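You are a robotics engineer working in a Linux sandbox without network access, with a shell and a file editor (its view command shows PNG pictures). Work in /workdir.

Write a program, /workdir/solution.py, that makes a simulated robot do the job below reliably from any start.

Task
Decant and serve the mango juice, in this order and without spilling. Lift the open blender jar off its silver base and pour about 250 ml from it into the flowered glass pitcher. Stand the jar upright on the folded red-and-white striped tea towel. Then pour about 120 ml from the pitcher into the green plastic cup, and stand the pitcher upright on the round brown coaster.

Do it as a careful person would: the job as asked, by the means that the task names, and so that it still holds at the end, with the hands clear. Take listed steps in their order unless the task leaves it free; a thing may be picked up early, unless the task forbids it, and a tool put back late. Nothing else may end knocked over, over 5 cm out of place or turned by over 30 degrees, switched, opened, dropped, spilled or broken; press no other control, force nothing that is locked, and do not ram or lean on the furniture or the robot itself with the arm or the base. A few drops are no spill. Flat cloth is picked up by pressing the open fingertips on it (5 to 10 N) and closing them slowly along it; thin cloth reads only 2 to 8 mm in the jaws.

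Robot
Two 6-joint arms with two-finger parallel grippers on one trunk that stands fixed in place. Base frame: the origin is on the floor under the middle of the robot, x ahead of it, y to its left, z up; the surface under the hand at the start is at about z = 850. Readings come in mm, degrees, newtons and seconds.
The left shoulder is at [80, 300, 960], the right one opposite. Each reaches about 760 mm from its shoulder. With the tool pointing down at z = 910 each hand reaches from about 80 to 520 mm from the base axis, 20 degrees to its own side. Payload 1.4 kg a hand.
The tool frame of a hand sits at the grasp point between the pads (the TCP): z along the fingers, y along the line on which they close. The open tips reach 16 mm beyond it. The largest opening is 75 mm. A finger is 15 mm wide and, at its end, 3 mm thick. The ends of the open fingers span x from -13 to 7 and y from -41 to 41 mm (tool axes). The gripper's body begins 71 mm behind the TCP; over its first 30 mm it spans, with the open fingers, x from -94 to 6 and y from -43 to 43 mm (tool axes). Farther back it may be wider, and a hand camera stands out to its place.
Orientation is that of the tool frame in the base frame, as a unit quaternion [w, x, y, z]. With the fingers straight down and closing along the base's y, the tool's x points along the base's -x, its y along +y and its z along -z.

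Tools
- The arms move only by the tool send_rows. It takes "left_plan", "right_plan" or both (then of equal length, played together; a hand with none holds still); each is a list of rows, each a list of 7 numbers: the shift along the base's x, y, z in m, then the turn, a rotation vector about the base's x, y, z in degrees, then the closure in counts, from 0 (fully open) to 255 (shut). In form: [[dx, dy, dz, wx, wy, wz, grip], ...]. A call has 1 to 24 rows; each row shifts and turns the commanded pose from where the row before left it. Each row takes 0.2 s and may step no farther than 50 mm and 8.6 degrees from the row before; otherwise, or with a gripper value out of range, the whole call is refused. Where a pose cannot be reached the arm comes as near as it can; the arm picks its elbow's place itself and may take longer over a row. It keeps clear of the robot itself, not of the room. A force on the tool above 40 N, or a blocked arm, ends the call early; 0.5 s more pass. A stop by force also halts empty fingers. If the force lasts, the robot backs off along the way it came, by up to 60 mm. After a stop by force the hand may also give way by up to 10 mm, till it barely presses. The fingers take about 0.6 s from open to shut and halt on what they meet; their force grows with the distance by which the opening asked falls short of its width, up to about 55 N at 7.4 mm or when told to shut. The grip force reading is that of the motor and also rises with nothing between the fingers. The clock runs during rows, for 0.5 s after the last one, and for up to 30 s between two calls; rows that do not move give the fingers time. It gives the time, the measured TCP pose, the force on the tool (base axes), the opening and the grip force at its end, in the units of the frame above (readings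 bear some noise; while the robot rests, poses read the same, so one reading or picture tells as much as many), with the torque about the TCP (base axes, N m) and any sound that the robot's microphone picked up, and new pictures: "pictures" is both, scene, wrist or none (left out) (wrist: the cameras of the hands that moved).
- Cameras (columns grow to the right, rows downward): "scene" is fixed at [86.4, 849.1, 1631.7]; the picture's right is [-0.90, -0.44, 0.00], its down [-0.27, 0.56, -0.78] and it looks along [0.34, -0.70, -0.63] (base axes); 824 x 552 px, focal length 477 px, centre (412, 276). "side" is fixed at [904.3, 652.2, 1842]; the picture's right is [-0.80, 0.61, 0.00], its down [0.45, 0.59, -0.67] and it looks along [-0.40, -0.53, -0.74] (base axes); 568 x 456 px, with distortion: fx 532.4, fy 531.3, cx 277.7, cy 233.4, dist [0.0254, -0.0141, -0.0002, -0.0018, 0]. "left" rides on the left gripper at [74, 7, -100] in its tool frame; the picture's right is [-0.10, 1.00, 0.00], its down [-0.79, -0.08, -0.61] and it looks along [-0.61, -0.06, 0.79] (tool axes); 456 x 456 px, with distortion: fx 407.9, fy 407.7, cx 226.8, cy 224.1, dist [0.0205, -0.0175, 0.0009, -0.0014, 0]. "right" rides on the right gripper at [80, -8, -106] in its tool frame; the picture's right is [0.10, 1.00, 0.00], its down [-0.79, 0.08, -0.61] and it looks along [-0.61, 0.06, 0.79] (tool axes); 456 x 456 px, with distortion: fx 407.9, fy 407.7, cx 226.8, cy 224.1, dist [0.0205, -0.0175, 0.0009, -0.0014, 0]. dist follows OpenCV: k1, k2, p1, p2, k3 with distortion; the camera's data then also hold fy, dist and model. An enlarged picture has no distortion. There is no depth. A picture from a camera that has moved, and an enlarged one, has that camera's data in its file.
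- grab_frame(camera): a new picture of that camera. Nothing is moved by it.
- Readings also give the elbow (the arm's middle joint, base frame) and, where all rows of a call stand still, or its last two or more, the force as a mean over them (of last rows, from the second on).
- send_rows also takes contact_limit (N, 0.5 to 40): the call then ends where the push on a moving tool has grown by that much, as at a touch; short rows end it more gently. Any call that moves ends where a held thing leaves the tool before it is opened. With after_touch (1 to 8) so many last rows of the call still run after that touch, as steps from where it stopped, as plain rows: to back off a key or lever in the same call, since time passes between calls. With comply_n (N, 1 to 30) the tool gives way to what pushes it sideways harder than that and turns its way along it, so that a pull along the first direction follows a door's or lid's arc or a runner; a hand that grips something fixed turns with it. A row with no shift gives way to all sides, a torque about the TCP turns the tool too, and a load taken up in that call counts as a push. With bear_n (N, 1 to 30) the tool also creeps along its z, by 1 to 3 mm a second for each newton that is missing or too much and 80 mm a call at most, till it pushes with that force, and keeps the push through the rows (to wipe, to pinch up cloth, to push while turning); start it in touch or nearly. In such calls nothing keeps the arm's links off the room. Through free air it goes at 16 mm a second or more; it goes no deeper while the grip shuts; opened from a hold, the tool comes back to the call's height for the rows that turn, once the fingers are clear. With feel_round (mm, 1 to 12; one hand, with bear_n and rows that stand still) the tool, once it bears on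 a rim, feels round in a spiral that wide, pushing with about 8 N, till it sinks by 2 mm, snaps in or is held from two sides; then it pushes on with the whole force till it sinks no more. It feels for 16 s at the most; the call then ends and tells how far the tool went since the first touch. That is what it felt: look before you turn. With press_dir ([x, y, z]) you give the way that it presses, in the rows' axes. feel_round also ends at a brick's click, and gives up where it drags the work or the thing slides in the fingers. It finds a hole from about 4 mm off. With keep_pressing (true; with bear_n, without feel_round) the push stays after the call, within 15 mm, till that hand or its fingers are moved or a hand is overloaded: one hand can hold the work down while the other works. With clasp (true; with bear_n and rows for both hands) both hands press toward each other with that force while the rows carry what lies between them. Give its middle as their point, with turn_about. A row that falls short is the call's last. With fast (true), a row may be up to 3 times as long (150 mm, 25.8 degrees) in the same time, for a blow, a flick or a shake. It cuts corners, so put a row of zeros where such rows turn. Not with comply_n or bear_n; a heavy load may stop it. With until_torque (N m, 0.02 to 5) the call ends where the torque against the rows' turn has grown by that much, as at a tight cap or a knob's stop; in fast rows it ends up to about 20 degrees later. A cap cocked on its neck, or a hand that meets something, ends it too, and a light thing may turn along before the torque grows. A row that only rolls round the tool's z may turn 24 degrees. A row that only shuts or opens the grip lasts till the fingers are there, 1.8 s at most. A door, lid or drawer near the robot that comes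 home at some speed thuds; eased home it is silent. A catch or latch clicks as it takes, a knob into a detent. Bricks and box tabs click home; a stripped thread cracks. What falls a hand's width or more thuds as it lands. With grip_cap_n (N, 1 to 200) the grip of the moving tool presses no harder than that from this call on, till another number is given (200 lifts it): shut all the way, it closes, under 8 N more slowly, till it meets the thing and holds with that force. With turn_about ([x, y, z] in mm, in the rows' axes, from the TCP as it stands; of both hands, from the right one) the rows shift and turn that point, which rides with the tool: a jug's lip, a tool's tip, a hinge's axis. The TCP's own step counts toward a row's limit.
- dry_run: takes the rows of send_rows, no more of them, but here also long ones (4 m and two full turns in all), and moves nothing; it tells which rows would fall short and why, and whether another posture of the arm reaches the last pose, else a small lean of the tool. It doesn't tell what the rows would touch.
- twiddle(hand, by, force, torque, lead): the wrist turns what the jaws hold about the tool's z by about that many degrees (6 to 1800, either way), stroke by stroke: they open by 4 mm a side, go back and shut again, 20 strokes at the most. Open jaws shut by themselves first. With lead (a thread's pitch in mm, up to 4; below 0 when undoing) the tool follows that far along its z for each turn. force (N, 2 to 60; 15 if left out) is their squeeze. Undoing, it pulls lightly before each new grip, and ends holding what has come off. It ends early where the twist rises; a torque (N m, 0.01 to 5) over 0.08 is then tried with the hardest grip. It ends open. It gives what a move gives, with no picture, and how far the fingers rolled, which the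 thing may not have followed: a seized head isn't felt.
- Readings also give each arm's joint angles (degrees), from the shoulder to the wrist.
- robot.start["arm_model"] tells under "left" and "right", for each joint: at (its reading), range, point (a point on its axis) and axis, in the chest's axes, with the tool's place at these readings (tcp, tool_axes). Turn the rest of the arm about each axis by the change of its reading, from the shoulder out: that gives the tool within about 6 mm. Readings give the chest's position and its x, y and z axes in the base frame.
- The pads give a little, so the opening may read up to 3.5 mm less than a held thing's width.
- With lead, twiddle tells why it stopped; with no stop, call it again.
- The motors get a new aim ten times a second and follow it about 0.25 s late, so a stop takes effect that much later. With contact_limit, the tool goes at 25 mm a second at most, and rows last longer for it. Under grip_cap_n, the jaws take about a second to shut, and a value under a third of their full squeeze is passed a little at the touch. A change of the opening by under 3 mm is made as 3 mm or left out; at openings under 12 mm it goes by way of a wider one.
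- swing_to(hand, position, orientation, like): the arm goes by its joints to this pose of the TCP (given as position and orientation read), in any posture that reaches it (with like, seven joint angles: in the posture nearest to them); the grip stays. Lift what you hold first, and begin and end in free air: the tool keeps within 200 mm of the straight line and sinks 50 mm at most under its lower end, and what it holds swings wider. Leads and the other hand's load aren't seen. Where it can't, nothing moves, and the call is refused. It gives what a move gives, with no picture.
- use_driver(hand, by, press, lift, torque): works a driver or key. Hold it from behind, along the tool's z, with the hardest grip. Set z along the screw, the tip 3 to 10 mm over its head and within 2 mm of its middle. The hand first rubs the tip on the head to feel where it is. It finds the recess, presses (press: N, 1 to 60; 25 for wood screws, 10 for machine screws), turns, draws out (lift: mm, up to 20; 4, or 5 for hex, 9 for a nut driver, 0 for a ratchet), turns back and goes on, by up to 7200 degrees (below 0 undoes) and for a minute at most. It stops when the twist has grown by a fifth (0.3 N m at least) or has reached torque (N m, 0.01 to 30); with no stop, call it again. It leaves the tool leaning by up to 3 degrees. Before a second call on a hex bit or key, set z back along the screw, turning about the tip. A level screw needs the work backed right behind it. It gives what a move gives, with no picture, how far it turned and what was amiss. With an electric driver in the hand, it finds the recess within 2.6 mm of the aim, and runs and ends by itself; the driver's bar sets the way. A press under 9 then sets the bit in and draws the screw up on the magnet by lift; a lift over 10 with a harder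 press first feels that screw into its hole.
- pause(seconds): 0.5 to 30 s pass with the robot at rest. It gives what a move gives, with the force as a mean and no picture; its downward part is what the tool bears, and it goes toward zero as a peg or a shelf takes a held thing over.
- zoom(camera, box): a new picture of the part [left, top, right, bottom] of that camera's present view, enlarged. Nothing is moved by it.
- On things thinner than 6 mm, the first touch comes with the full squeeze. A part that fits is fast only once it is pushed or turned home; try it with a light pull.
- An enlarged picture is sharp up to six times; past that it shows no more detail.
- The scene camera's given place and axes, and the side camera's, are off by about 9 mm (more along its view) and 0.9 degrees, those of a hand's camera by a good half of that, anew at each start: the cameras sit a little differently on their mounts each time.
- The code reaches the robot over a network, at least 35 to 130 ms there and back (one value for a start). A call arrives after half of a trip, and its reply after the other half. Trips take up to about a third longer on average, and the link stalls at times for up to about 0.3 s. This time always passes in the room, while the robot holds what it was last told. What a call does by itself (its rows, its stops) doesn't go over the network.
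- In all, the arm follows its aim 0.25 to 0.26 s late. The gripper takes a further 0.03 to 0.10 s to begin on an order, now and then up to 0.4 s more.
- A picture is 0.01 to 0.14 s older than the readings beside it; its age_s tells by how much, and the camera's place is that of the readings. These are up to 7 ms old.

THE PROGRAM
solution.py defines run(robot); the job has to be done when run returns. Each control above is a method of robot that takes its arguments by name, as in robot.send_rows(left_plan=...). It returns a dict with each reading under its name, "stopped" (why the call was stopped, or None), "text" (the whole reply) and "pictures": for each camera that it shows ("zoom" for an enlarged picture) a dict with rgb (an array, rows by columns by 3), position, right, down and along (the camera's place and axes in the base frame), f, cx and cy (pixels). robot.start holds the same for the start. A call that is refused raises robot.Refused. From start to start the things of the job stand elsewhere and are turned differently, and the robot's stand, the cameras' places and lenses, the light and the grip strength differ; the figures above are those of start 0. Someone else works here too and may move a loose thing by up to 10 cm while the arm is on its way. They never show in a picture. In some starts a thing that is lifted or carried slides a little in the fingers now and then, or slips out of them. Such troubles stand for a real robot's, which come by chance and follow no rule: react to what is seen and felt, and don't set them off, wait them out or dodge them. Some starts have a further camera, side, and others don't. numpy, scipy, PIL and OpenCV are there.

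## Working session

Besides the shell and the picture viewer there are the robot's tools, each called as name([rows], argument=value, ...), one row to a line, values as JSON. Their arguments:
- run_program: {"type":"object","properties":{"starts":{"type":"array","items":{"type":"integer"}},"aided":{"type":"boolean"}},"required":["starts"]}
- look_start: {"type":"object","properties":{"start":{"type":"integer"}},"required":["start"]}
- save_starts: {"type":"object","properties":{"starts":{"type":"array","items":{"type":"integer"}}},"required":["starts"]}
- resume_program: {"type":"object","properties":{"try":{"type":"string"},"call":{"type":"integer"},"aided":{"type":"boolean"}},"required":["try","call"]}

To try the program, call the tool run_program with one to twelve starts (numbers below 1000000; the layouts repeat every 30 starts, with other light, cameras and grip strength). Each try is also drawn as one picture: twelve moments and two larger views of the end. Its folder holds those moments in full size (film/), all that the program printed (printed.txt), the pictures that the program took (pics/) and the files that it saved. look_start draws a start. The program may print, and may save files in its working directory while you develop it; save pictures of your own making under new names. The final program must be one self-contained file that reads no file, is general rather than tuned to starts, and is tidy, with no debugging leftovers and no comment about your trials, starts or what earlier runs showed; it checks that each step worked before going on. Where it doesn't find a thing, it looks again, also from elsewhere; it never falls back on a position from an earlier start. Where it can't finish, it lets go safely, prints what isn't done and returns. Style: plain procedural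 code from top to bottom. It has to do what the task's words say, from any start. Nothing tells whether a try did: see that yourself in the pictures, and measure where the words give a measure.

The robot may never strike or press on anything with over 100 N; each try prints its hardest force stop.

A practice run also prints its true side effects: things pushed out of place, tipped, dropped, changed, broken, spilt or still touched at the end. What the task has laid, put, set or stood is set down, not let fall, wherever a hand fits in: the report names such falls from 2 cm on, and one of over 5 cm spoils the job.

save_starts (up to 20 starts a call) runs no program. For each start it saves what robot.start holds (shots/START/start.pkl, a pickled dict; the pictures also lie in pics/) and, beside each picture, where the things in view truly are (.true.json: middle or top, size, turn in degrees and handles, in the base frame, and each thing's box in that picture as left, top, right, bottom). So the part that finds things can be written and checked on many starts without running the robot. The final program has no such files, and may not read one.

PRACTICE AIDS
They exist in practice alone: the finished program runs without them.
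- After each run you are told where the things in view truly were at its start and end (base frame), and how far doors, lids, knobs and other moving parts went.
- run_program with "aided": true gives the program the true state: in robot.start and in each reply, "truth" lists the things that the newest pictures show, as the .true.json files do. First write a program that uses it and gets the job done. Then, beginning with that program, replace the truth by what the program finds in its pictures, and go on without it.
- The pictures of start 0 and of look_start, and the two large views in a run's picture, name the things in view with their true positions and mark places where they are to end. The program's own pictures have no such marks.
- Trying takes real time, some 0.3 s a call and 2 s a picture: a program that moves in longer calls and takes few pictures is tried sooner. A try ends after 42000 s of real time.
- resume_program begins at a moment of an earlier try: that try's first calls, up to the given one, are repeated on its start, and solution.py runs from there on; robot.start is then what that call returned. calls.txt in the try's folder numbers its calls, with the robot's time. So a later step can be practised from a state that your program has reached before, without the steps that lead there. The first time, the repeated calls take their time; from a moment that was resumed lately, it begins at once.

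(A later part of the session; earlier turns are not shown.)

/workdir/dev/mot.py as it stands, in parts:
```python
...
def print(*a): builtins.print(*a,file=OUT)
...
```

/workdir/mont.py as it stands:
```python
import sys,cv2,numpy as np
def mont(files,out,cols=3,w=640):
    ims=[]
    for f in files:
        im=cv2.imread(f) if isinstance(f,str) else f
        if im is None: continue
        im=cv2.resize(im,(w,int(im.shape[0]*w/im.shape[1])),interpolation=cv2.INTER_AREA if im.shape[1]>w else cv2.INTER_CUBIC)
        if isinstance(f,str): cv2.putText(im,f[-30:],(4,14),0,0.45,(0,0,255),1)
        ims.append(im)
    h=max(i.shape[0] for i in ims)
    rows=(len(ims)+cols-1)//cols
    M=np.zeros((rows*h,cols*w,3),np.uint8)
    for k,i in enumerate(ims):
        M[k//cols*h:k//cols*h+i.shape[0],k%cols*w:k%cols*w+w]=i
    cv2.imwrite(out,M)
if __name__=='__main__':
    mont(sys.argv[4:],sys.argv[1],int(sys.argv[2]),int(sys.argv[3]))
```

View /workdir/v/ends.jpg

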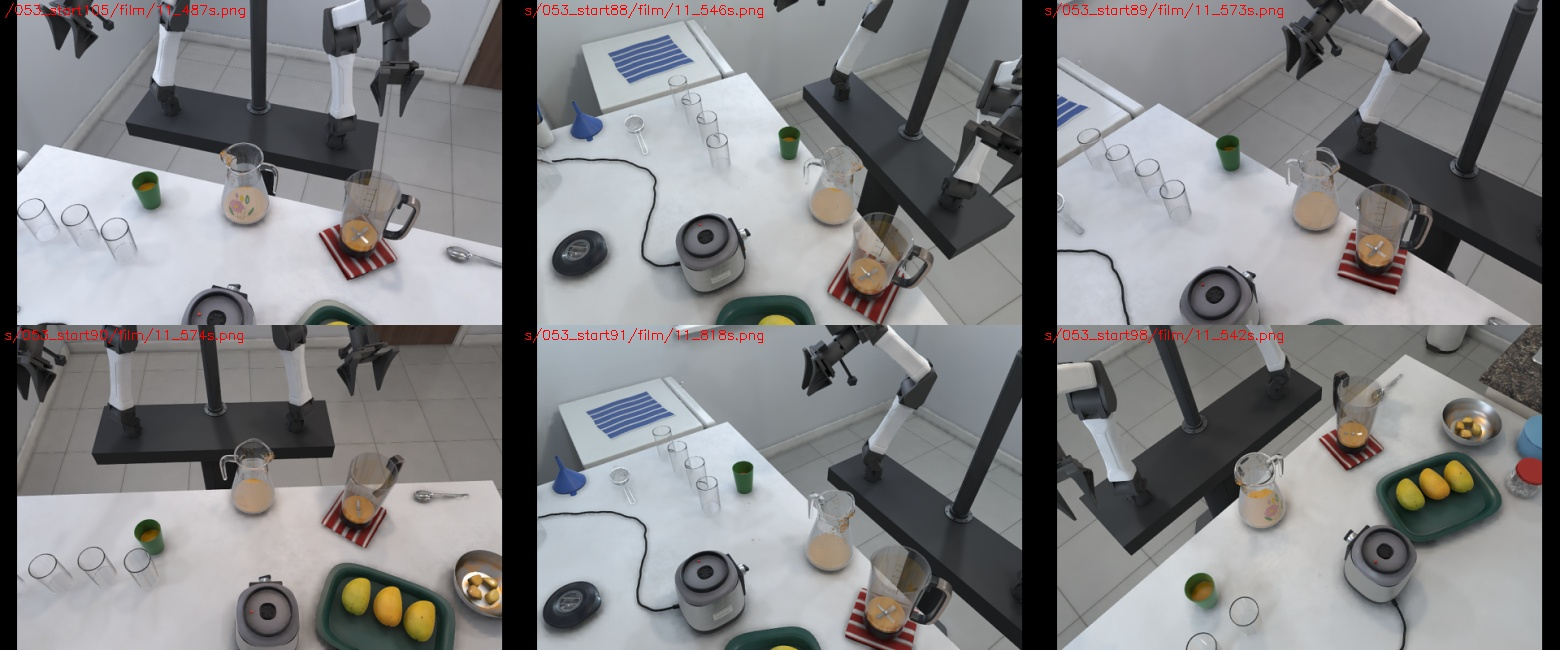

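```bash
cd /workdir && cat dev/cupcheck.py && ls runs/053_start89/pics | tail -25 && cat runs/053_start89/printed.txt && tail -30 runs/053_start89/calls.txt
```

```text
# cupcheck.py RUN:x:y ... : the cup's level from the gap between its far rim and the juice's far edge (fixed cameras, last pictures)
import sys,json,cv2,numpy as np
sys.path.insert(0,'/workdir/dev'); from last import groups,mont
ims=[]
for arg in sys.argv[1:]:
  run,cx,cy=arg.split(':'); cx,cy=float(cx),float(cy); res=[]
  for f in groups(run)[-1][1][-2:]:
    c=json.load(open(f[:-4]+'.json')); P=np.array(c['position']); R=np.array([c['right'],c['down'],c['along']])
    if P[2]<1500: continue
    raw=cv2.imread(f); im=cv2.GaussianBlur(raw.astype(np.float32),(0,0),1.2); px=im.reshape(-1,3); px=px[px.min(1)>.75*px.max(1)]
    b,g,r=cv2.split(im/np.median(px,0).astype(np.float32))
    green=cv2.morphologyEx(((g>1.2*r)&(g>1.15*b)).astype(np.uint8),cv2.MORPH_OPEN,np.ones((3,3)))
    n,lab,st,cen=cv2.connectedComponentsWithStats(green)
    if n<2: continue
    hull=np.zeros_like(green); cv2.fillConvexPoly(hull,cv2.convexHull(cv2.findNonZero((lab==1+np.argmax(st[1:,4])).astype(np.uint8))),1)
    pr=lambda p:(lambda l:l[:2]/l[2]*c['f']+[c['cx'],c['cy']])(R@(np.array(p)-P))
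    u=np.array([cx,cy])-P[:2]; u/=np.linalg.norm(u); at=lambda rr,z:pr([cx+u[0]*rr,cy+u[1]*rr,850+z])
    d=at(35,50)-at(35,100); d/=np.linalg.norm(d)
    yy,xx=np.nonzero(hull); top=(xx*d[0]+yy*d[1]).min()
    j=cv2.morphologyEx(((r>g)&(g>1.6*b)&(hull>0)).astype(np.uint8),cv2.MORPH_OPEN,cv2.getStructuringElement(cv2.MORPH_ELLIPSE,(int(hull.sum()**.5/8)|1,int(hull.sum()**.5/16)|1)))
    n,lab,st,cen=cv2.connectedComponentsWithStats(j)
    if n<2 or st[1:,4].max()<200: continue
    j=(lab==1+np.argmax(st[1:,4])).astype(np.uint8); yy,xx=np.nonzero(j); gap=np.percentile(xx*d[0]+yy*d[1],0.3)-top
    zs=np.arange(10,100,.1); ri=26+9*(zs-3)/97; z=zs[np.argmin([abs((at(a,z)-at(36.5,100))@d-gap) for a,z in zip(ri,zs)])]
    rt=26+9*(z-3)/97; res.append(f"{z:.1f} mm = {np.pi*(z-3)*(26**2+26*rt+rt**2)/3000:.0f} ml")
    for m,col in((hull,(255,0,0)),(j,(255,255,255))): cv2.drawContours(raw,cv2.findContours(m,0,1)[0],-1,col,1)
    x,y,w,h=cv2.boundingRect(hull); o=raw[max(y-20,0):y+h+20,max(x-40,0):x+w+40]; o=cv2.resize(o,(300,int(300*o.shape[0]/o.shape[1])))[:420].copy(); cv2.putText(o,run[-2:]+' '+res[-1],(3,16),0,0.55,(0,0,255),2); ims.append(o)
  print(run,res)
mont(ims,'v/m.jpg',5,300)
418_zoom.png
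420_zoom.json
420_zoom.png
421_zoom.json
421_zoom.png
422_zoom.json
422_zoom.png
423_zoom.json
423_zoom.png
426_zoom.json
426_zoom.png
427_zoom.json
427_zoom.png
428_zoom.json
428_zoom.png
429_zoom.json
429_zoom.png
436_zoom.json
436_zoom.png
437_zoom.json
437_zoom.png
438_zoom.json
438_zoom.png
439_zoom.json
439_zoom.png
The pitcher got about 254 ml, and the jar stands on the towel.
The cup got about 126 ml, and the pitcher stands on the coaster.
372 528.2 s zoom
373 531.4 s send_rows
374 536.3 s send_rows
375 536.5 s zoom
376 536.6 s zoom
377 536.7 s zoom
378 536.9 s zoom
379 541.8 s send_rows
380 541.9 s zoom
381 542.1 s zoom
382 542.2 s zoom
383 542.4 s zoom
384 545.5 s send_rows
385 546.5 s send_rows
386 546.7 s zoom
387 546.8 s zoom
388 547.0 s zoom
389 547.1 s zoom
390 552.0 s send_rows
391 553.5 s send_rows
392 554.9 s send_rows
393 556.4 s send_rows
394 558.1 s send_rows
395 561.5 s send_rows
396 561.7 s zoom
397 561.8 s zoom
398 562.0 s zoom
399 562.1 s zoom
400 568.5 s send_rows
401 573.2 s send_rows
```

View /workdir/v/m.jpg

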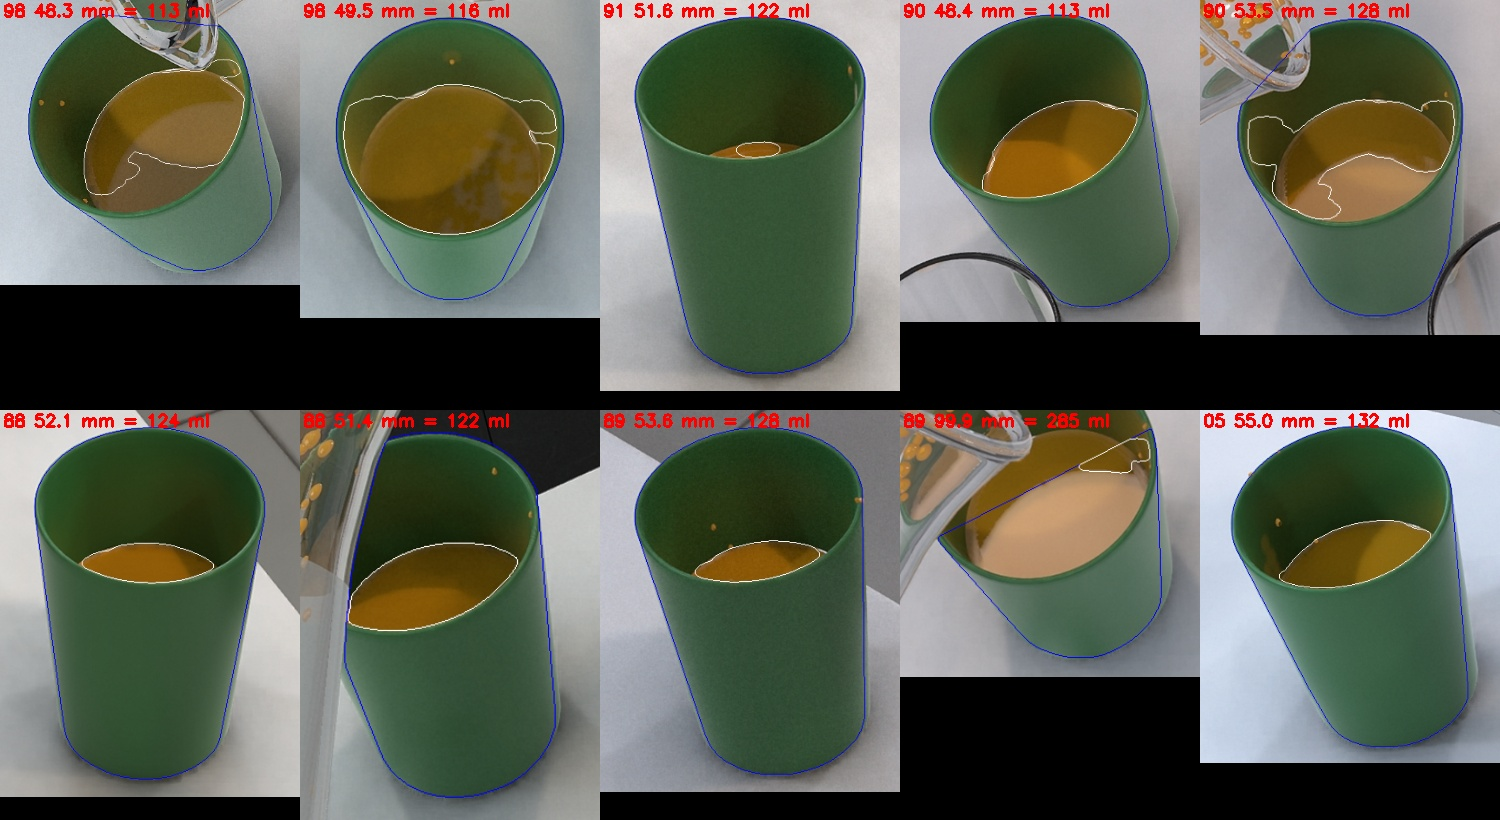

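```bash
cd /workdir && python mont.py v/c89.jpg 4 390 runs/053_start89/pics/43[6-9]_zoom.png && cat runs/053_start91/printed.txt && wc -l runs/053_start91/calls.txt
```

```text
The pitcher got about 254 ml, and the jar stands on the towel.
The cup got about 123 ml, and the pitcher stands on the coaster.
593 runs/053_start91/calls.txt
```

View /workdir/v/c89.jpg

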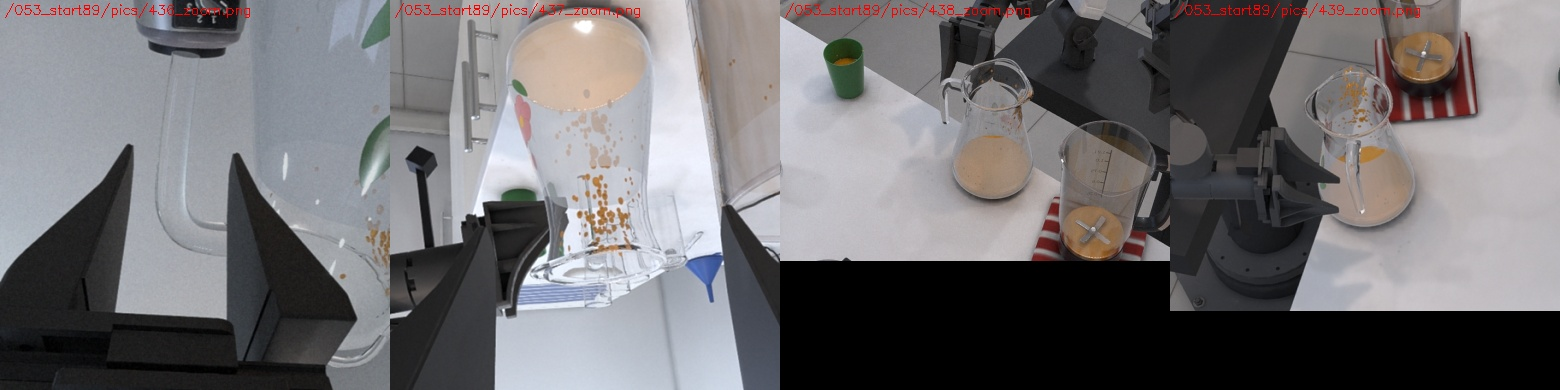

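View /workdir/runs/053_start91/film.png

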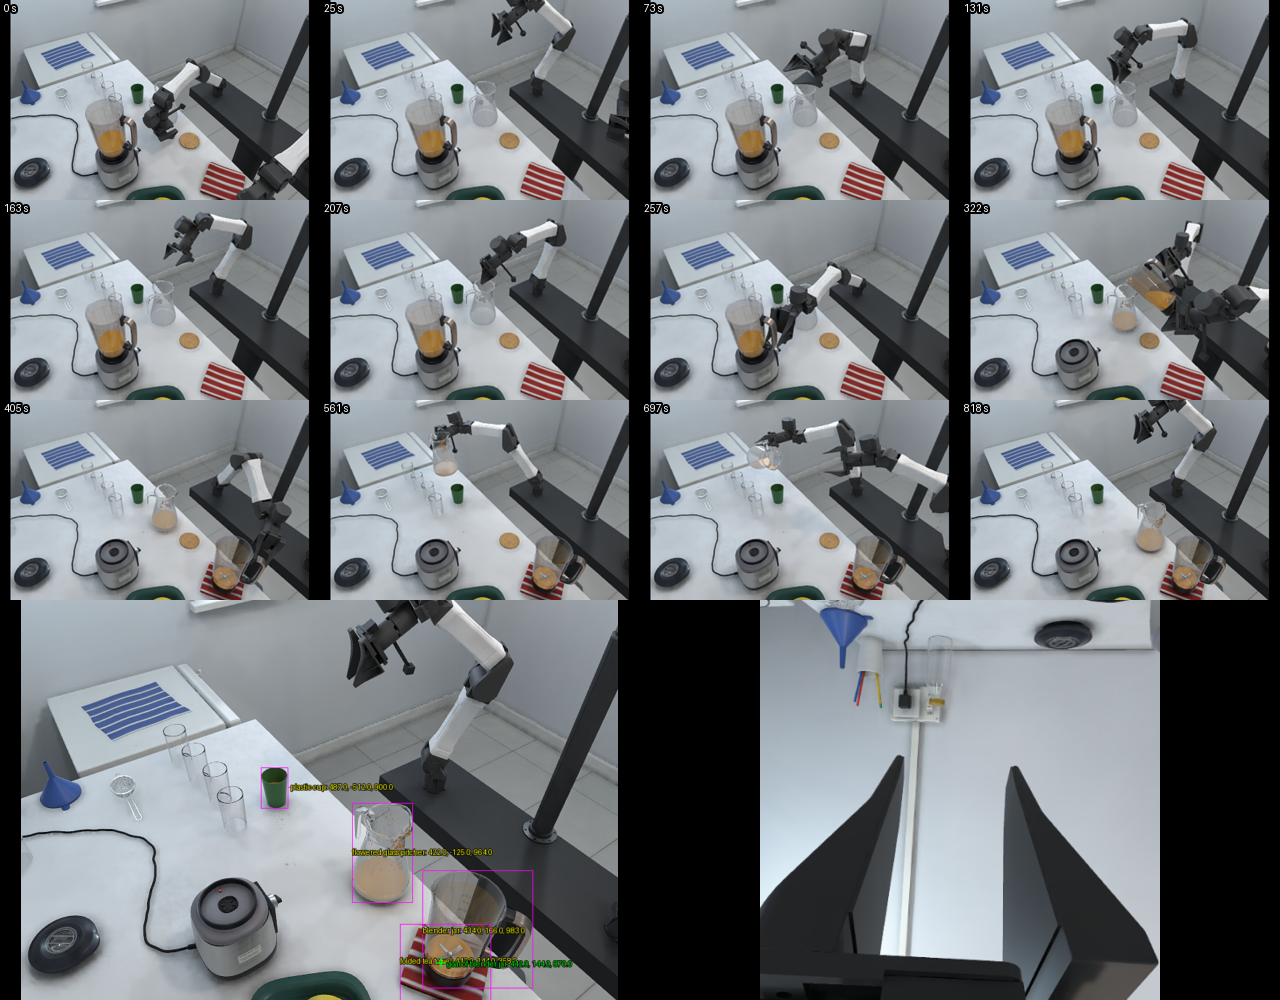

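```bash
cd /workdir && for r in runs/052_start* runs/053_start*; do echo "$r $(wc -l < $r/calls.txt) calls; $(awk '{print $4}' $r/calls.txt | sort | uniq -c | tr '\n' ' ' | tr -s ' ')"; sed 's/^/    /' $r/printed.txt; done; echo; ls runs/053_start91; echo; grep -nE "truth|open\(|imwrite|pickle|np\.save|np\.load|aided|trial|debug|TODO|log\(|time\.sleep|^import|^from" solution.py; echo; grep -niE "#.*(start [0-9]|earlier|runs? showed|tried)" solution.py; python -m py_compile solution.py && echo compiles; sed -n 1,30p solution.py; tail -75 solution.py
```

```text
runs/052_start113 395 calls;  12 pause 172 send_rows 211 zoom 
    The pitcher got about 241 ml, and the jar stands on the towel.
    The cup got about 115 ml, and the pitcher stands on the coaster.
runs/052_start131 398 calls;  12 pause 167 send_rows 219 zoom 
    The pitcher got about 249 ml, and the jar stands on the towel.
    The cup got about 123 ml, and the pitcher stands on the coaster.
runs/052_start133 382 calls;  12 pause 165 send_rows 205 zoom 
    The pitcher got about 244 ml, and the jar stands on the towel.
    The cup got about 114 ml, and the pitcher stands on the coaster.
runs/052_start138 446 calls;  12 pause 197 send_rows 237 zoom 
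    The pitcher got about 272 ml, and the jar stands on the towel.
    The cup got about 122 ml, and the pitcher stands on the coaster.
runs/052_start86 376 calls;  10 pause 158 send_rows 208 zoom 
    The pitcher got about 237 ml, and the jar stands on the towel.
    The cup got about 116 ml, and the pitcher stands on the coaster.
runs/052_start97 384 calls;  12 pause 161 send_rows 211 zoom 
    The pitcher got about 248 ml, and the jar stands on the towel.
    The cup got about 118 ml, and the pitcher stands on the coaster.
runs/053_start105 338 calls;  12 pause 134 send_rows 192 zoom 
    The pitcher got about 242 ml, and the jar stands on the towel.
    The cup got about 132 ml, and the pitcher stands on the coaster.
runs/053_start88 401 calls;  12 pause 171 send_rows 218 zoom 
    The pitcher got about 254 ml, and the jar stands on the towel.
    The cup got about 124 ml, and the pitcher stands on the coaster.
runs/053_start89 401 calls;  12 pause 170 send_rows 219 zoom 
    The pitcher got about 254 ml, and the jar stands on the towel.
    The cup got about 126 ml, and the pitcher stands on the coaster.
runs/053_start90 406 calls;  12 pause 176 send_rows 218 zoom 
    The pitcher got about 255 ml, and the jar stands on the towel.
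    The cup got about 115 ml, and the pitcher stands on the coaster.
runs/053_start91 593 calls;  22 pause 253 send_rows 318 zoom 
    The pitcher got about 254 ml, and the jar stands on the towel.
    The cup got about 123 ml, and the pitcher stands on the coaster.
runs/053_start98 379 calls;  10 pause 162 send_rows 207 zoom 
    The pitcher got about 242 ml, and the jar stands on the towel.
    The cup got about 115 ml, and the pitcher stands on the coaster.

calls.txt
film
film.png
pics
printed.txt
solution.py

7:import cv2
8:import numpy as np
9:from scipy.spatial import cKDTree
10:from scipy.spatial.transform import Rotation
1008:    trials = rng.uniform([0, -520, -40, -125, -20, -18], [600, 520, 560, 125, 12, 18], (24000, 6))
1010:        eyes = root + trials[:, :3]
1014:                   @ turn("z", 90 + trials[:, 3]) @ turn("x", trials[:, 4]) @ turn("y", trials[:, 5]))
1017:        score = -abs(rise - elevation) / 40 - 0.8 * np.log(size(ray) / distance) ** 2
1018:        score -= size(q - S[hand]["aim"]) / 1500 + size(trials[:, 4:] + [6, 0]) / 150
1026:        kept = trials[keep]
1027:        trials = np.repeat(kept, 30, 0) + rng.normal(size=(30 * len(kept), 6)) * step * [1, 1, 1, 0.6, 0.15, 0.15]
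1028:        trials = np.vstack([kept, trials])
1172:SHIFT = 12          # cells by which each trial outline is slid about
1265:    maps = np.log(0.35 + 0.65 * near / (around + 0.015))
1307:    trials = np.maximum(np.r_[bends * 1.5, drifts / 5], 1)
1308:    draws = S["random"].normal(size=(int(min(16 * trials.prod(), 700)), 6)) * 1.1
1448:            believe("trial", upright(point, 0), standing_spread(15, 25 if name == "towel" else 1))
1449:            fit = fit_to(view, "trial", name + " body")
1452:                sightings.append((fit["score"], *place(located("trial", dx))))

compiles
"""Decant juice from the blender jar into the pitcher, then serve a cup of it.

Lengths are in mm, angles in degrees, forces in N and volumes in ml.  Poses are 4 x 4
matrices; most functions take whole arrays of them.  A thing's frame has its origin under
the middle of its foot, z along its axis and x toward its handle.
"""
import cv2
import numpy as np
from scipy.spatial import cKDTree
from scipy.spatial.transform import Rotation

JAR_POUR = 250.0
CUP_POUR = 120.0
COUNTER = 850.0
HANDS = {"left": 1.0, "right": -1.0}
OTHER = {"left": "right", "right": "left"}
UP = np.array([0.0, 0.0, 1.0])

S = {}      # what the program knows and has commanded; filled by run()


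class GiveUp(Exception):
    """A step cannot be done safely."""


class Stopped(GiveUp):
    """An arm has met something."""


class Slipped(GiveUp):
    if into not in seen:
        inspect(into)
    if not measured:
        seek_level(name, into)
    return juice[into] >= LEAST * amount


# ---------------------------------------------------------------- the job

STEPS = ["pour from the jar into the pitcher", "stand the jar on the towel",
         "pour from the pitcher into the cup", "stand the pitcher on the coaster"]


def badly_held(hand, into):
    """Whether the vessel has slid too far in the jaws for pouring into another, or else for being carried."""
    slid = slid_by(hand, S[hand]["grasp"])
    if not into:
        return slid > SWUNG
    return slid > ASKEW[S[hand]["holds"]] or (slid > SLID and room_to_pour(hand, into).max() < 4)


def serve(name, into, onto, amount):
    """Pour from a vessel and stand it down; a step that something gets in the way of is begun anew."""
    S["doubt"] = 0.0        # the variance of the volume poured
    poured, stops, regrips = False, 0, 0
    for _ in range(24):
        hand = next((hand for hand in HANDS if S[hand]["holds"]), None)
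        try:
            if not hand:
                pick_up(name, None if poured else into, onto)
            elif by_rim(S[hand]["grasp"]):
                put_aside(hand)
            elif regrips < 3 and badly_held(hand, None if poured else into):
                regrips += 1
                rest(OTHER[hand])
                put_aside(hand)
            elif place(located(name))[2] < CARRY_HEIGHT - 40:
                raise_clear(hand)
            elif not poured:
                poured = pour(name, into, amount)
                S["done"] += int(poured)
            elif stand(name, onto):
                S["done"] += 1
                print(f"The {into} got about {S['juice'][into]:.0f} ml, and the {name} stands on the {onto}.")
                return
        except Slipped:
            regain(next(S[hand]["holds"] for hand in HANDS if S[hand]["holds"]))
        except Stopped:
            stops += 1
            if stops > 3:
                raise
    raise GiveUp(f"too many troubles with the {name}")


def wind_up():
    """Stand down whatever is still held, and take the hands away."""
    for hand in sorted(HANDS, key=lambda hand: bool(S[hand]["holds"])):
        try:
            if S[hand]["holds"]:
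                put_aside(hand)
            rest(hand)
        except Exception as why:
            print(f"The {hand} arm stays where it is: {why}.")


def run(robot):
    begin(robot)
    try:
        raise_arms()
        survey()
        serve("jar", "pitcher", "towel", JAR_POUR)
        serve("pitcher", "cup", "coaster", CUP_POUR)
    except Exception as why:        # whatever it was, nothing is left hanging in a hand
        print(f"Stopped: {why}. Not done: {'; '.join(STEPS[S['done']:])}.")
        wind_up()
```

```bash
cd /workdir && export OMP_NUM_THREADS=1 && grep pause runs/053_start91/calls.txt | tr '\n' ';'; echo; grep pause runs/053_start90/calls.txt | tr '\n' ';'; echo; cat dev/callpics.py; ls runs/053_start91/film; python - <<'E'
import cv2,glob,numpy as np
fs=sorted(glob.glob('runs/053_start91/film/*'))
ims=[cv2.imread(f) for f in (fs[1],fs[8],fs[11])]
print([i.shape for i in ims])
h,w=ims[0].shape[:2]
c=[cv2.resize(i[int(.35*h):int(.70*h),int(.32*w):int(.55*w)],(520,560),interpolation=cv2.INTER_CUBIC) for i in ims]
cv2.imwrite('v/mark.jpg',np.hstack(c))
E
grep -n "pause" solution.py
```

```text
231 314.0 s pause;233 318.8 s pause;243 329.9 s pause;245 334.8 s pause;255 345.7 s pause;257 350.5 s pause;386 511.6 s pause;388 517.0 s pause;397 527.0 s pause;399 532.5 s pause;445 595.9 s pause;447 601.4 s pause;456 611.3 s pause;458 616.8 s pause;501 675.8 s pause;503 681.2 s pause;512 691.3 s pause;514 696.8 s pause;523 707.0 s pause;525 712.5 s pause;534 722.2 s pause;536 727.7 s pause;
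173 258.8 s pause;175 263.7 s pause;185 274.1 s pause;187 279.1 s pause;197 289.5 s pause;199 294.3 s pause;324 456.4 s pause;326 461.4 s pause;336 471.4 s pause;338 476.4 s pause;348 486.4 s pause;350 491.6 s pause;
# callpics.py RUN CALL... : the pictures of these calls of an unlogged run
import sys,glob,cv2,numpy as np,json
sys.path.insert(0,'/workdir'); from mont import mont
run=sys.argv[1]; calls=[l.split() for l in open(f'{run}/calls.txt')]
pic=dict(zip([int(c[0]) for c in calls if c[3]=='zoom'],sorted(glob.glob(f'{run}/pics/*_zoom.png')))); ims=[]; W=320
for k in map(int,sys.argv[2:]):
    im=cv2.imread(pic[k]); s=W/max(im.shape[:2]); im=cv2.resize(im,None,fx=s,fy=s,interpolation=cv2.INTER_AREA); o=np.zeros((W,W,3),np.uint8); o[:im.shape[0],:im.shape[1]]=im[:W,:W]
    cv2.putText(o,f"{k} {np.round(json.load(open(pic[k][:-4]+'.json'))['position']).astype(int).tolist()}",(3,14),0,0.5,(0,0,255),1); ims.append(o)
mont(ims,'v/m.jpg',6,W)
00_0s.png
01_25s.png
02_73s.png
03_131s.png
04_163s.png
05_207s.png
06_257s.png
07_322s.png
08_405s.png
09_561s.png
10_697s.png
11_818s.png
[(400, 640, 3), (400, 640, 3), (400, 640, 3)]
634:    take_readings(S["robot"].pause(seconds=seconds))
```

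View /workdir/v/mark.jpg

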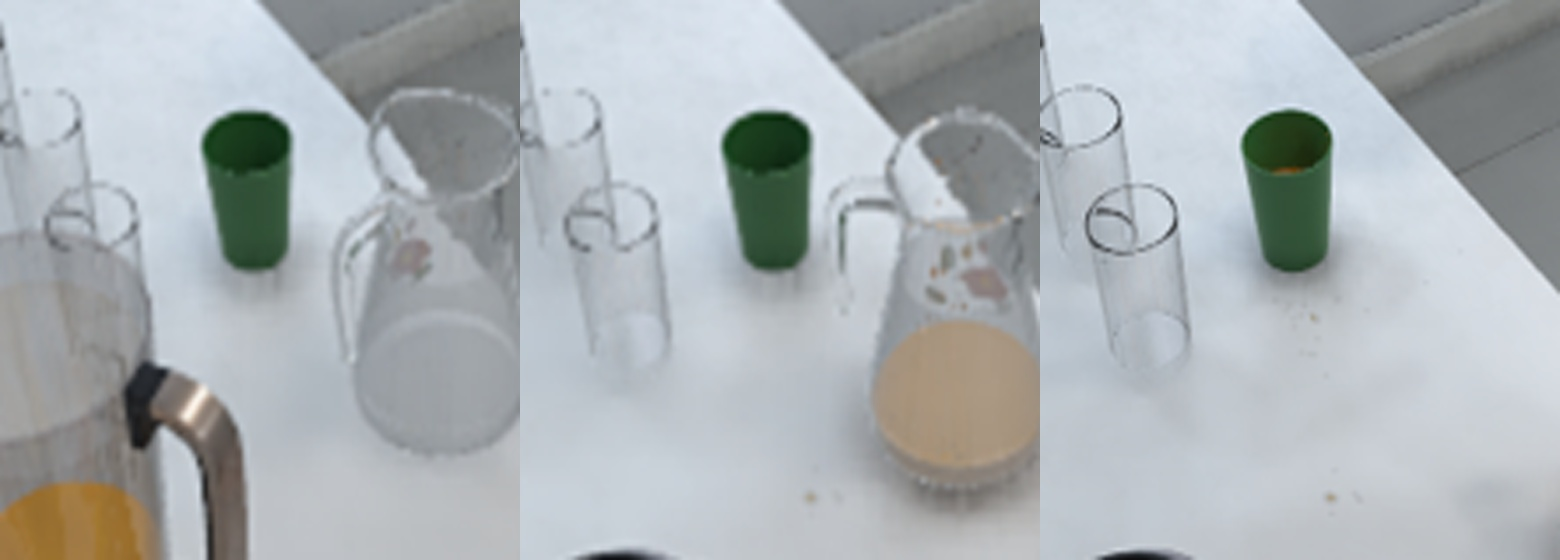

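```bash
cd /workdir && export OMP_NUM_THREADS=1 && sed -n 370,545p runs/053_start91/calls.txt | awk '{printf "%s:%s:%s ", $1,$2,substr($4,1,1)}'; echo; grep -n "^def " solution.py | sed -n '/pour\|level\|sip\|tilt/p'; awk '/^def pour\(/,/^# ---.*the job/' solution.py
```

```text
370:492.1:s 371:493.1:s 372:494.1:s 373:494.1:z 374:494.2:z 375:494.3:z 376:494.4:z 377:499.4:s 378:500.8:s 379:502.2:s 380:502.2:z 381:502.3:z 382:502.4:z 383:502.5:z 384:506.2:s 385:509.8:s 386:511.6:p 387:515.0:s 388:517.0:p 389:517.1:z 390:517.2:z 391:517.3:z 392:517.4:z 393:518.5:z 394:518.6:z 395:521.7:s 396:525.3:s 397:527.0:p 398:530.4:s 399:532.5:p 400:532.6:z 401:532.6:z 402:532.7:z 403:532.8:z 404:534.4:z 405:534.5:z 406:538.0:s 407:541.4:s 408:541.5:z 409:541.6:z 410:541.7:z 411:541.8:z 412:547.2:s 413:547.3:z 414:547.3:z 415:547.4:z 416:552.4:s 417:552.5:z 418:552.6:z 419:552.6:z 420:557.2:s 421:561.4:s 422:562.4:s 423:566.8:s 424:570.8:s 425:570.9:z 426:571.0:z 427:571.0:z 428:571.1:z 429:575.3:s 430:578.3:s 431:579.3:s 432:580.2:s 433:580.3:z 434:580.4:z 435:580.5:z 436:580.6:z 437:585.2:s 438:586.6:s 439:586.7:z 440:586.7:z 441:586.8:z 442:586.9:z 443:590.5:s 444:594.1:s 445:595.9:p 446:599.3:s 447:601.4:p 448:601.4:z 449:601.5:z 450:601.6:z 451:601.6:z 452:602.9:z 453:603.0:z 454:606.0:s 455:609.6:s 456:611.3:p 457:614.7:s 458:616.8:p 459:616.9:z 460:617.0:z 461:617.0:z 462:617.1:z 463:618.9:z 464:618.9:z 465:622.5:s 466:625.9:s 467:626.0:z 468:626.0:z 469:626.1:z 470:626.2:z 471:631.5:s 472:631.5:z 473:631.6:z 474:631.7:z 475:635.7:s 476:635.8:z 477:635.9:z 478:636.0:z 479:640.4:s 480:644.6:s 481:645.6:s 482:650.0:s 483:654.0:s 484:654.0:z 485:654.1:z 486:654.2:z 487:654.3:z 488:658.5:s 489:661.5:s 490:661.6:z 491:661.6:z 492:661.7:z 493:661.8:z 494:666.4:s 495:666.4:z 496:666.5:z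 497:666.6:z 498:666.7:z 499:670.6:s 500:674.0:s 501:675.8:p 502:679.1:s 503:681.2:p 504:681.3:z 505:681.4:z 506:681.4:z 507:681.5:z 508:682.9:z 509:683.0:z 510:686.0:s 511:689.5:s 512:691.3:p 513:694.7:s 514:696.8:p 515:696.8:z 516:696.9:z 517:697.0:z 518:697.1:z 519:698.4:z 520:698.5:z 521:701.7:s 522:705.3:s 523:707.0:p 524:710.4:s 525:712.5:p 526:712.6:z 527:712.6:z 528:712.7:z 529:712.8:z 530:714.0:z 531:714.0:z 532:716.8:s 533:720.4:s 534:722.2:p 535:725.6:s 536:727.7:p 537:727.7:z 538:727.8:z 539:727.9:z 540:728.0:z 541:729.4:z 542:729.5:z 543:733.1:s 544:736.5:s 545:736.6:z 
97:def tilt_of(T):
267:def volume_under(name, level):
272:def cells(name, tilt):
281:def kept_at(name, tilt):
290:def tilt_keeping(name, volume):
295:def load_of(name, grasp, tilt=0.0):
320:def pouring(name, mouth, yaw, tilt):
819:def pour_tools(name, mouth, yaw, tilts, held, planned):
824:def pour_room(hand, name, grasp, planned, mouth, around):
1596:def level_in(view, name):
2056:def tilt_to(hand, mouth, yaw, tilt, pace):
2077:def watch_pour(hand, into, yaw, tilts):
2094:def take_level(name, into, vessel, cameras):
2110:def seek_level(name, into):
2149:def pour_once(hand, into, yaw, lacking, cameras):
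2168:def room_to_pour(hand, into):
2173:def pour(name, into, amount):
def pour(name, into, amount):
    """Tilt the held vessel over another until that has got the amount; False if it had to break off."""
    hand, juice = S["parent"][name], S["juice"]
    held, planned, before = holding(hand)[1], S[hand]["grasp"], located(into)
    cameras = [hand, OTHER[hand]] + fixed_cameras()
    rest(OTHER[hand])
    yaw = best_yaw(room_to_pour(hand, into), yaw_of(located(name)))
    if not approach(hand, pour_tools(name, top_of(into), yaw, 0.0, held, planned), into):
        return False
    onset = tilt_keeping(name, juice[name])
    watch_pour(hand, into, yaw, np.array([onset - 18, onset + 12]))
    seen, mouth, measured, tilts = look(cameras, into, name), None, True, [0.55 * onset, onset - 18]
    S.update(late=LATE[name], reserve=RESERVE)
    try:
        for _ in range(12):
            steady = len(seen) == 2 and not moved(into, before, 30) and slid_by(hand, held) < SLID
            if not (steady and measured) or juice[into] > ENOUGH * amount:
                break
            mouth = top_of(into)
            if tilts:
                tilt_to(hand, mouth, yaw, tilts.pop(0), 0.6)
                settle(hand, 3)
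                seen = look(cameras, into, name)
            else:
                seen, measured = pour_once(hand, into, yaw, amount - juice[into], cameras)
        else:
            if juice[into] < LEAST * amount:
                raise GiveUp(f"the {name} gives no more juice")
    finally:
        if mouth is not None and S[hand]["width"] > 0.4 * S[hand]["gripped"]:
            tilt_to(hand, mouth, yaw, 0.0, 0.7)
    check_hold(hand)
    if into not in seen:
        inspect(into)
    if not measured:
        seek_level(name, into)
    return juice[into] >= LEAST * amount


# ---------------------------------------------------------------- the job
```

```bash
cd /workdir && export OMP_NUM_THREADS=1 && sed -n 2056,2172p solution.py; python dev/callpics.py runs/053_start91 389 390 391 392 393 394 400 401 402 403 404 405 448 449 450 451 452 453 459 460 461 462 463 464 504 505 506 507 508 509
```

```text
def tilt_to(hand, mouth, yaw, tilt, pace):
    """Tilt the held vessel along its path over a mouth."""
    name, held = holding(hand)
    now = tilt_of(aimed(hand) @ inv(held))
    tilts = np.linspace(now, tilt, 2 + int(abs(tilt - now) / 10))[1:]
    slide(hand, pour_tools(name, mouth, yaw, tilts, held, S[hand]["grasp"]), pace=pace, load=load_of(name, held, tilt))


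def lip_astray(hand, mouth, yaw):
    """Whether the lip of the tilted vessel is beside its place over the mouth."""
    name = S[hand]["holds"]
    lips = carry(np.stack([located(name), pouring(name, mouth, yaw, tilt_of(located(name)))]), LIP[name][None])
    return size((lips[0, 0] - lips[1, 0])[:2]) > ASIDE


def juice_view(name):
    """Points of a vessel that a camera should see to read the juice's level, and a good elevation and distance."""
    points = carry(located(name), ring(30, 100, 60) if name == "cup" else ring(60, 22, 60))
    return np.concatenate([outline_of(name), points]), *((62, 340) if name == "cup" else (22, 420))


def watch_pour(hand, into, yaw, tilts):
    """Place the free hand's camera to see the lip, the mouth under it and the juice."""
    name, held = holding(hand)
    poses = pouring(name, top_of(into), yaw, tilts)
    lip = carry(poses[-1], skin(name)[skin(name)[:, 2] > 150])
    balls = together(blockers(*HANDS, name, into), screen_of(name, poses[0]),
                     arm_balls(hand, joints_for(hand, poses[0] @ held)))
    tools = pour_tools(name, top_of(into), yaw, np.arange(0, tilts[-1] + 15, 12), held, S[hand]["grasp"])
    points, elevation, distance = juice_view(into)
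    move_to_look(OTHER[hand], np.concatenate([lip, points]), elevation, distance, balls, swept(hand, tools, name, held))


def book(name, into, more):
    S["juice"][name] -= more
    S["juice"][into] += more


def take_level(name, into, vessel, cameras):
    """Correct what is thought to have been poured by the level in either vessel; tells whether that shows."""
    juice, shown = S["juice"], False
    views = [view for view in pictures(cameras, vessel, margin=20) if take_fit(fit_to(view, vessel, vessel))]
    found = juice_in(vessel, views)
    if vessel == name:
        found = [(juice[name] + juice[into] - volume, error + 4) for volume, error in found]
    usual = np.median([juice[into]] + [volume for volume, _ in found])
    for volume, error in sorted(found, key=lambda pair: abs(pair[0] - usual)):
        if (volume - juice[into]) ** 2 < 16 * (S["doubt"] + error ** 2):
            gain = S["doubt"] / (S["doubt"] + error ** 2)
            book(name, into, gain * (volume - juice[into]))
            S["doubt"], shown = (1 - gain) * S["doubt"], True
    return shown


def seek_level(name, into):
    """Look for the level from elsewhere: in the vessel that got the juice, else in the one that gave it."""
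    hand = OTHER[S["parent"][name]]
    S["doubt"] += PER_DEGREE ** 2
    for vessel in (into, name):
        move_to_look(hand, *juice_view(vessel), blockers(hand, vessel))
        if take_level(name, into, vessel, [hand] + fixed_cameras()):
            break


def reckon_flow(hand, into, had, readings):
    """Book what the held vessel has lost of the volume that it had, at these readings; gives its tilt there."""
    name = S[hand]["holds"]
    tilt = tilt_of(tool_at(hand, readings + S["pose"][hand]) @ S["pose"][name])
    book(name, into, S["juice"][name] - min(had, kept_at(name, tilt - S["late"])))
    return tilt


def tip(hand, into, yaw, amount):
    """One tilt that should pour the amount, and back to where nothing runs; gives the tilt and readings at its top."""
    name, juice, mouth, width = S[hand]["holds"], S["juice"], top_of(into), S[hand]["width"]
    brink = tilt_keeping(name, juice[name] - amount)
    tilt = min(brink + S["late"], POUR_PATH[name][-1, 0])
    tilt_to(hand, mouth, yaw, tilt - 9, 0.6)
    if lip_astray(hand, mouth, yaw):
        raise Stopped(f"the {name} does not come over the {into}")
    if abs(S[hand]["width"] - width) < 0.6:         # else the vessel has shifted in the jaws
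        S["doubt"] += max(S["reserve"] / 2.5, 0.04 * (juice[into] + amount) + 3) ** 2
        S["reserve"] -= RESERVE / 2
        lag = np.clip(tilt - 9 - tilt_of(located(name)), -1.5, 1.5)
        tilt_to(hand, mouth, yaw, tilt + lag + SHORT[name], 0.2)
        wait(1.2)
    readings = S["read"][hand]
    top = reckon_flow(hand, into, juice[name], readings)
    tilt_to(hand, mouth, yaw, brink - 22, 0.6)
    wait(1.5)
    return top, readings


def pour_once(hand, into, yaw, lacking, cameras):
    """Pour a part of what is lacking and learn from it; gives the vessels seen, and whether to go on."""
    name, juice = S[hand]["holds"], S["juice"]
    had = juice[name]
    thought, readings = tip(hand, into, yaw, min(lacking - S["reserve"], PORTION * lacking))
    seen = look(cameras, into, name)
    top = reckon_flow(hand, into, had, readings)
    surplus = PER_DEGREE * (top - thought)          # the vessel may have slid, before the top or after it
    S["doubt"] += surplus ** 2
    if not take_level(name, into, into, cameras[1:]):
        return seen, abs(surplus) < PER_DEGREE and (juice[into] < FAINT or had - juice[name] < TRICKLE)
    late = top - tilt_keeping(name, juice[name])
    if had - juice[name] > TRICKLE:
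        S.update(late=late, reserve=surplus)
    else:
        S.update(late=max(late, S["late"]), reserve=max(abs(surplus), S["reserve"]))
    return seen, True


def room_to_pour(hand, into):
    name, held = holding(hand)
    return pour_room(hand, name, held, S[hand]["grasp"], top_of(into), standing(*FLAT))
```

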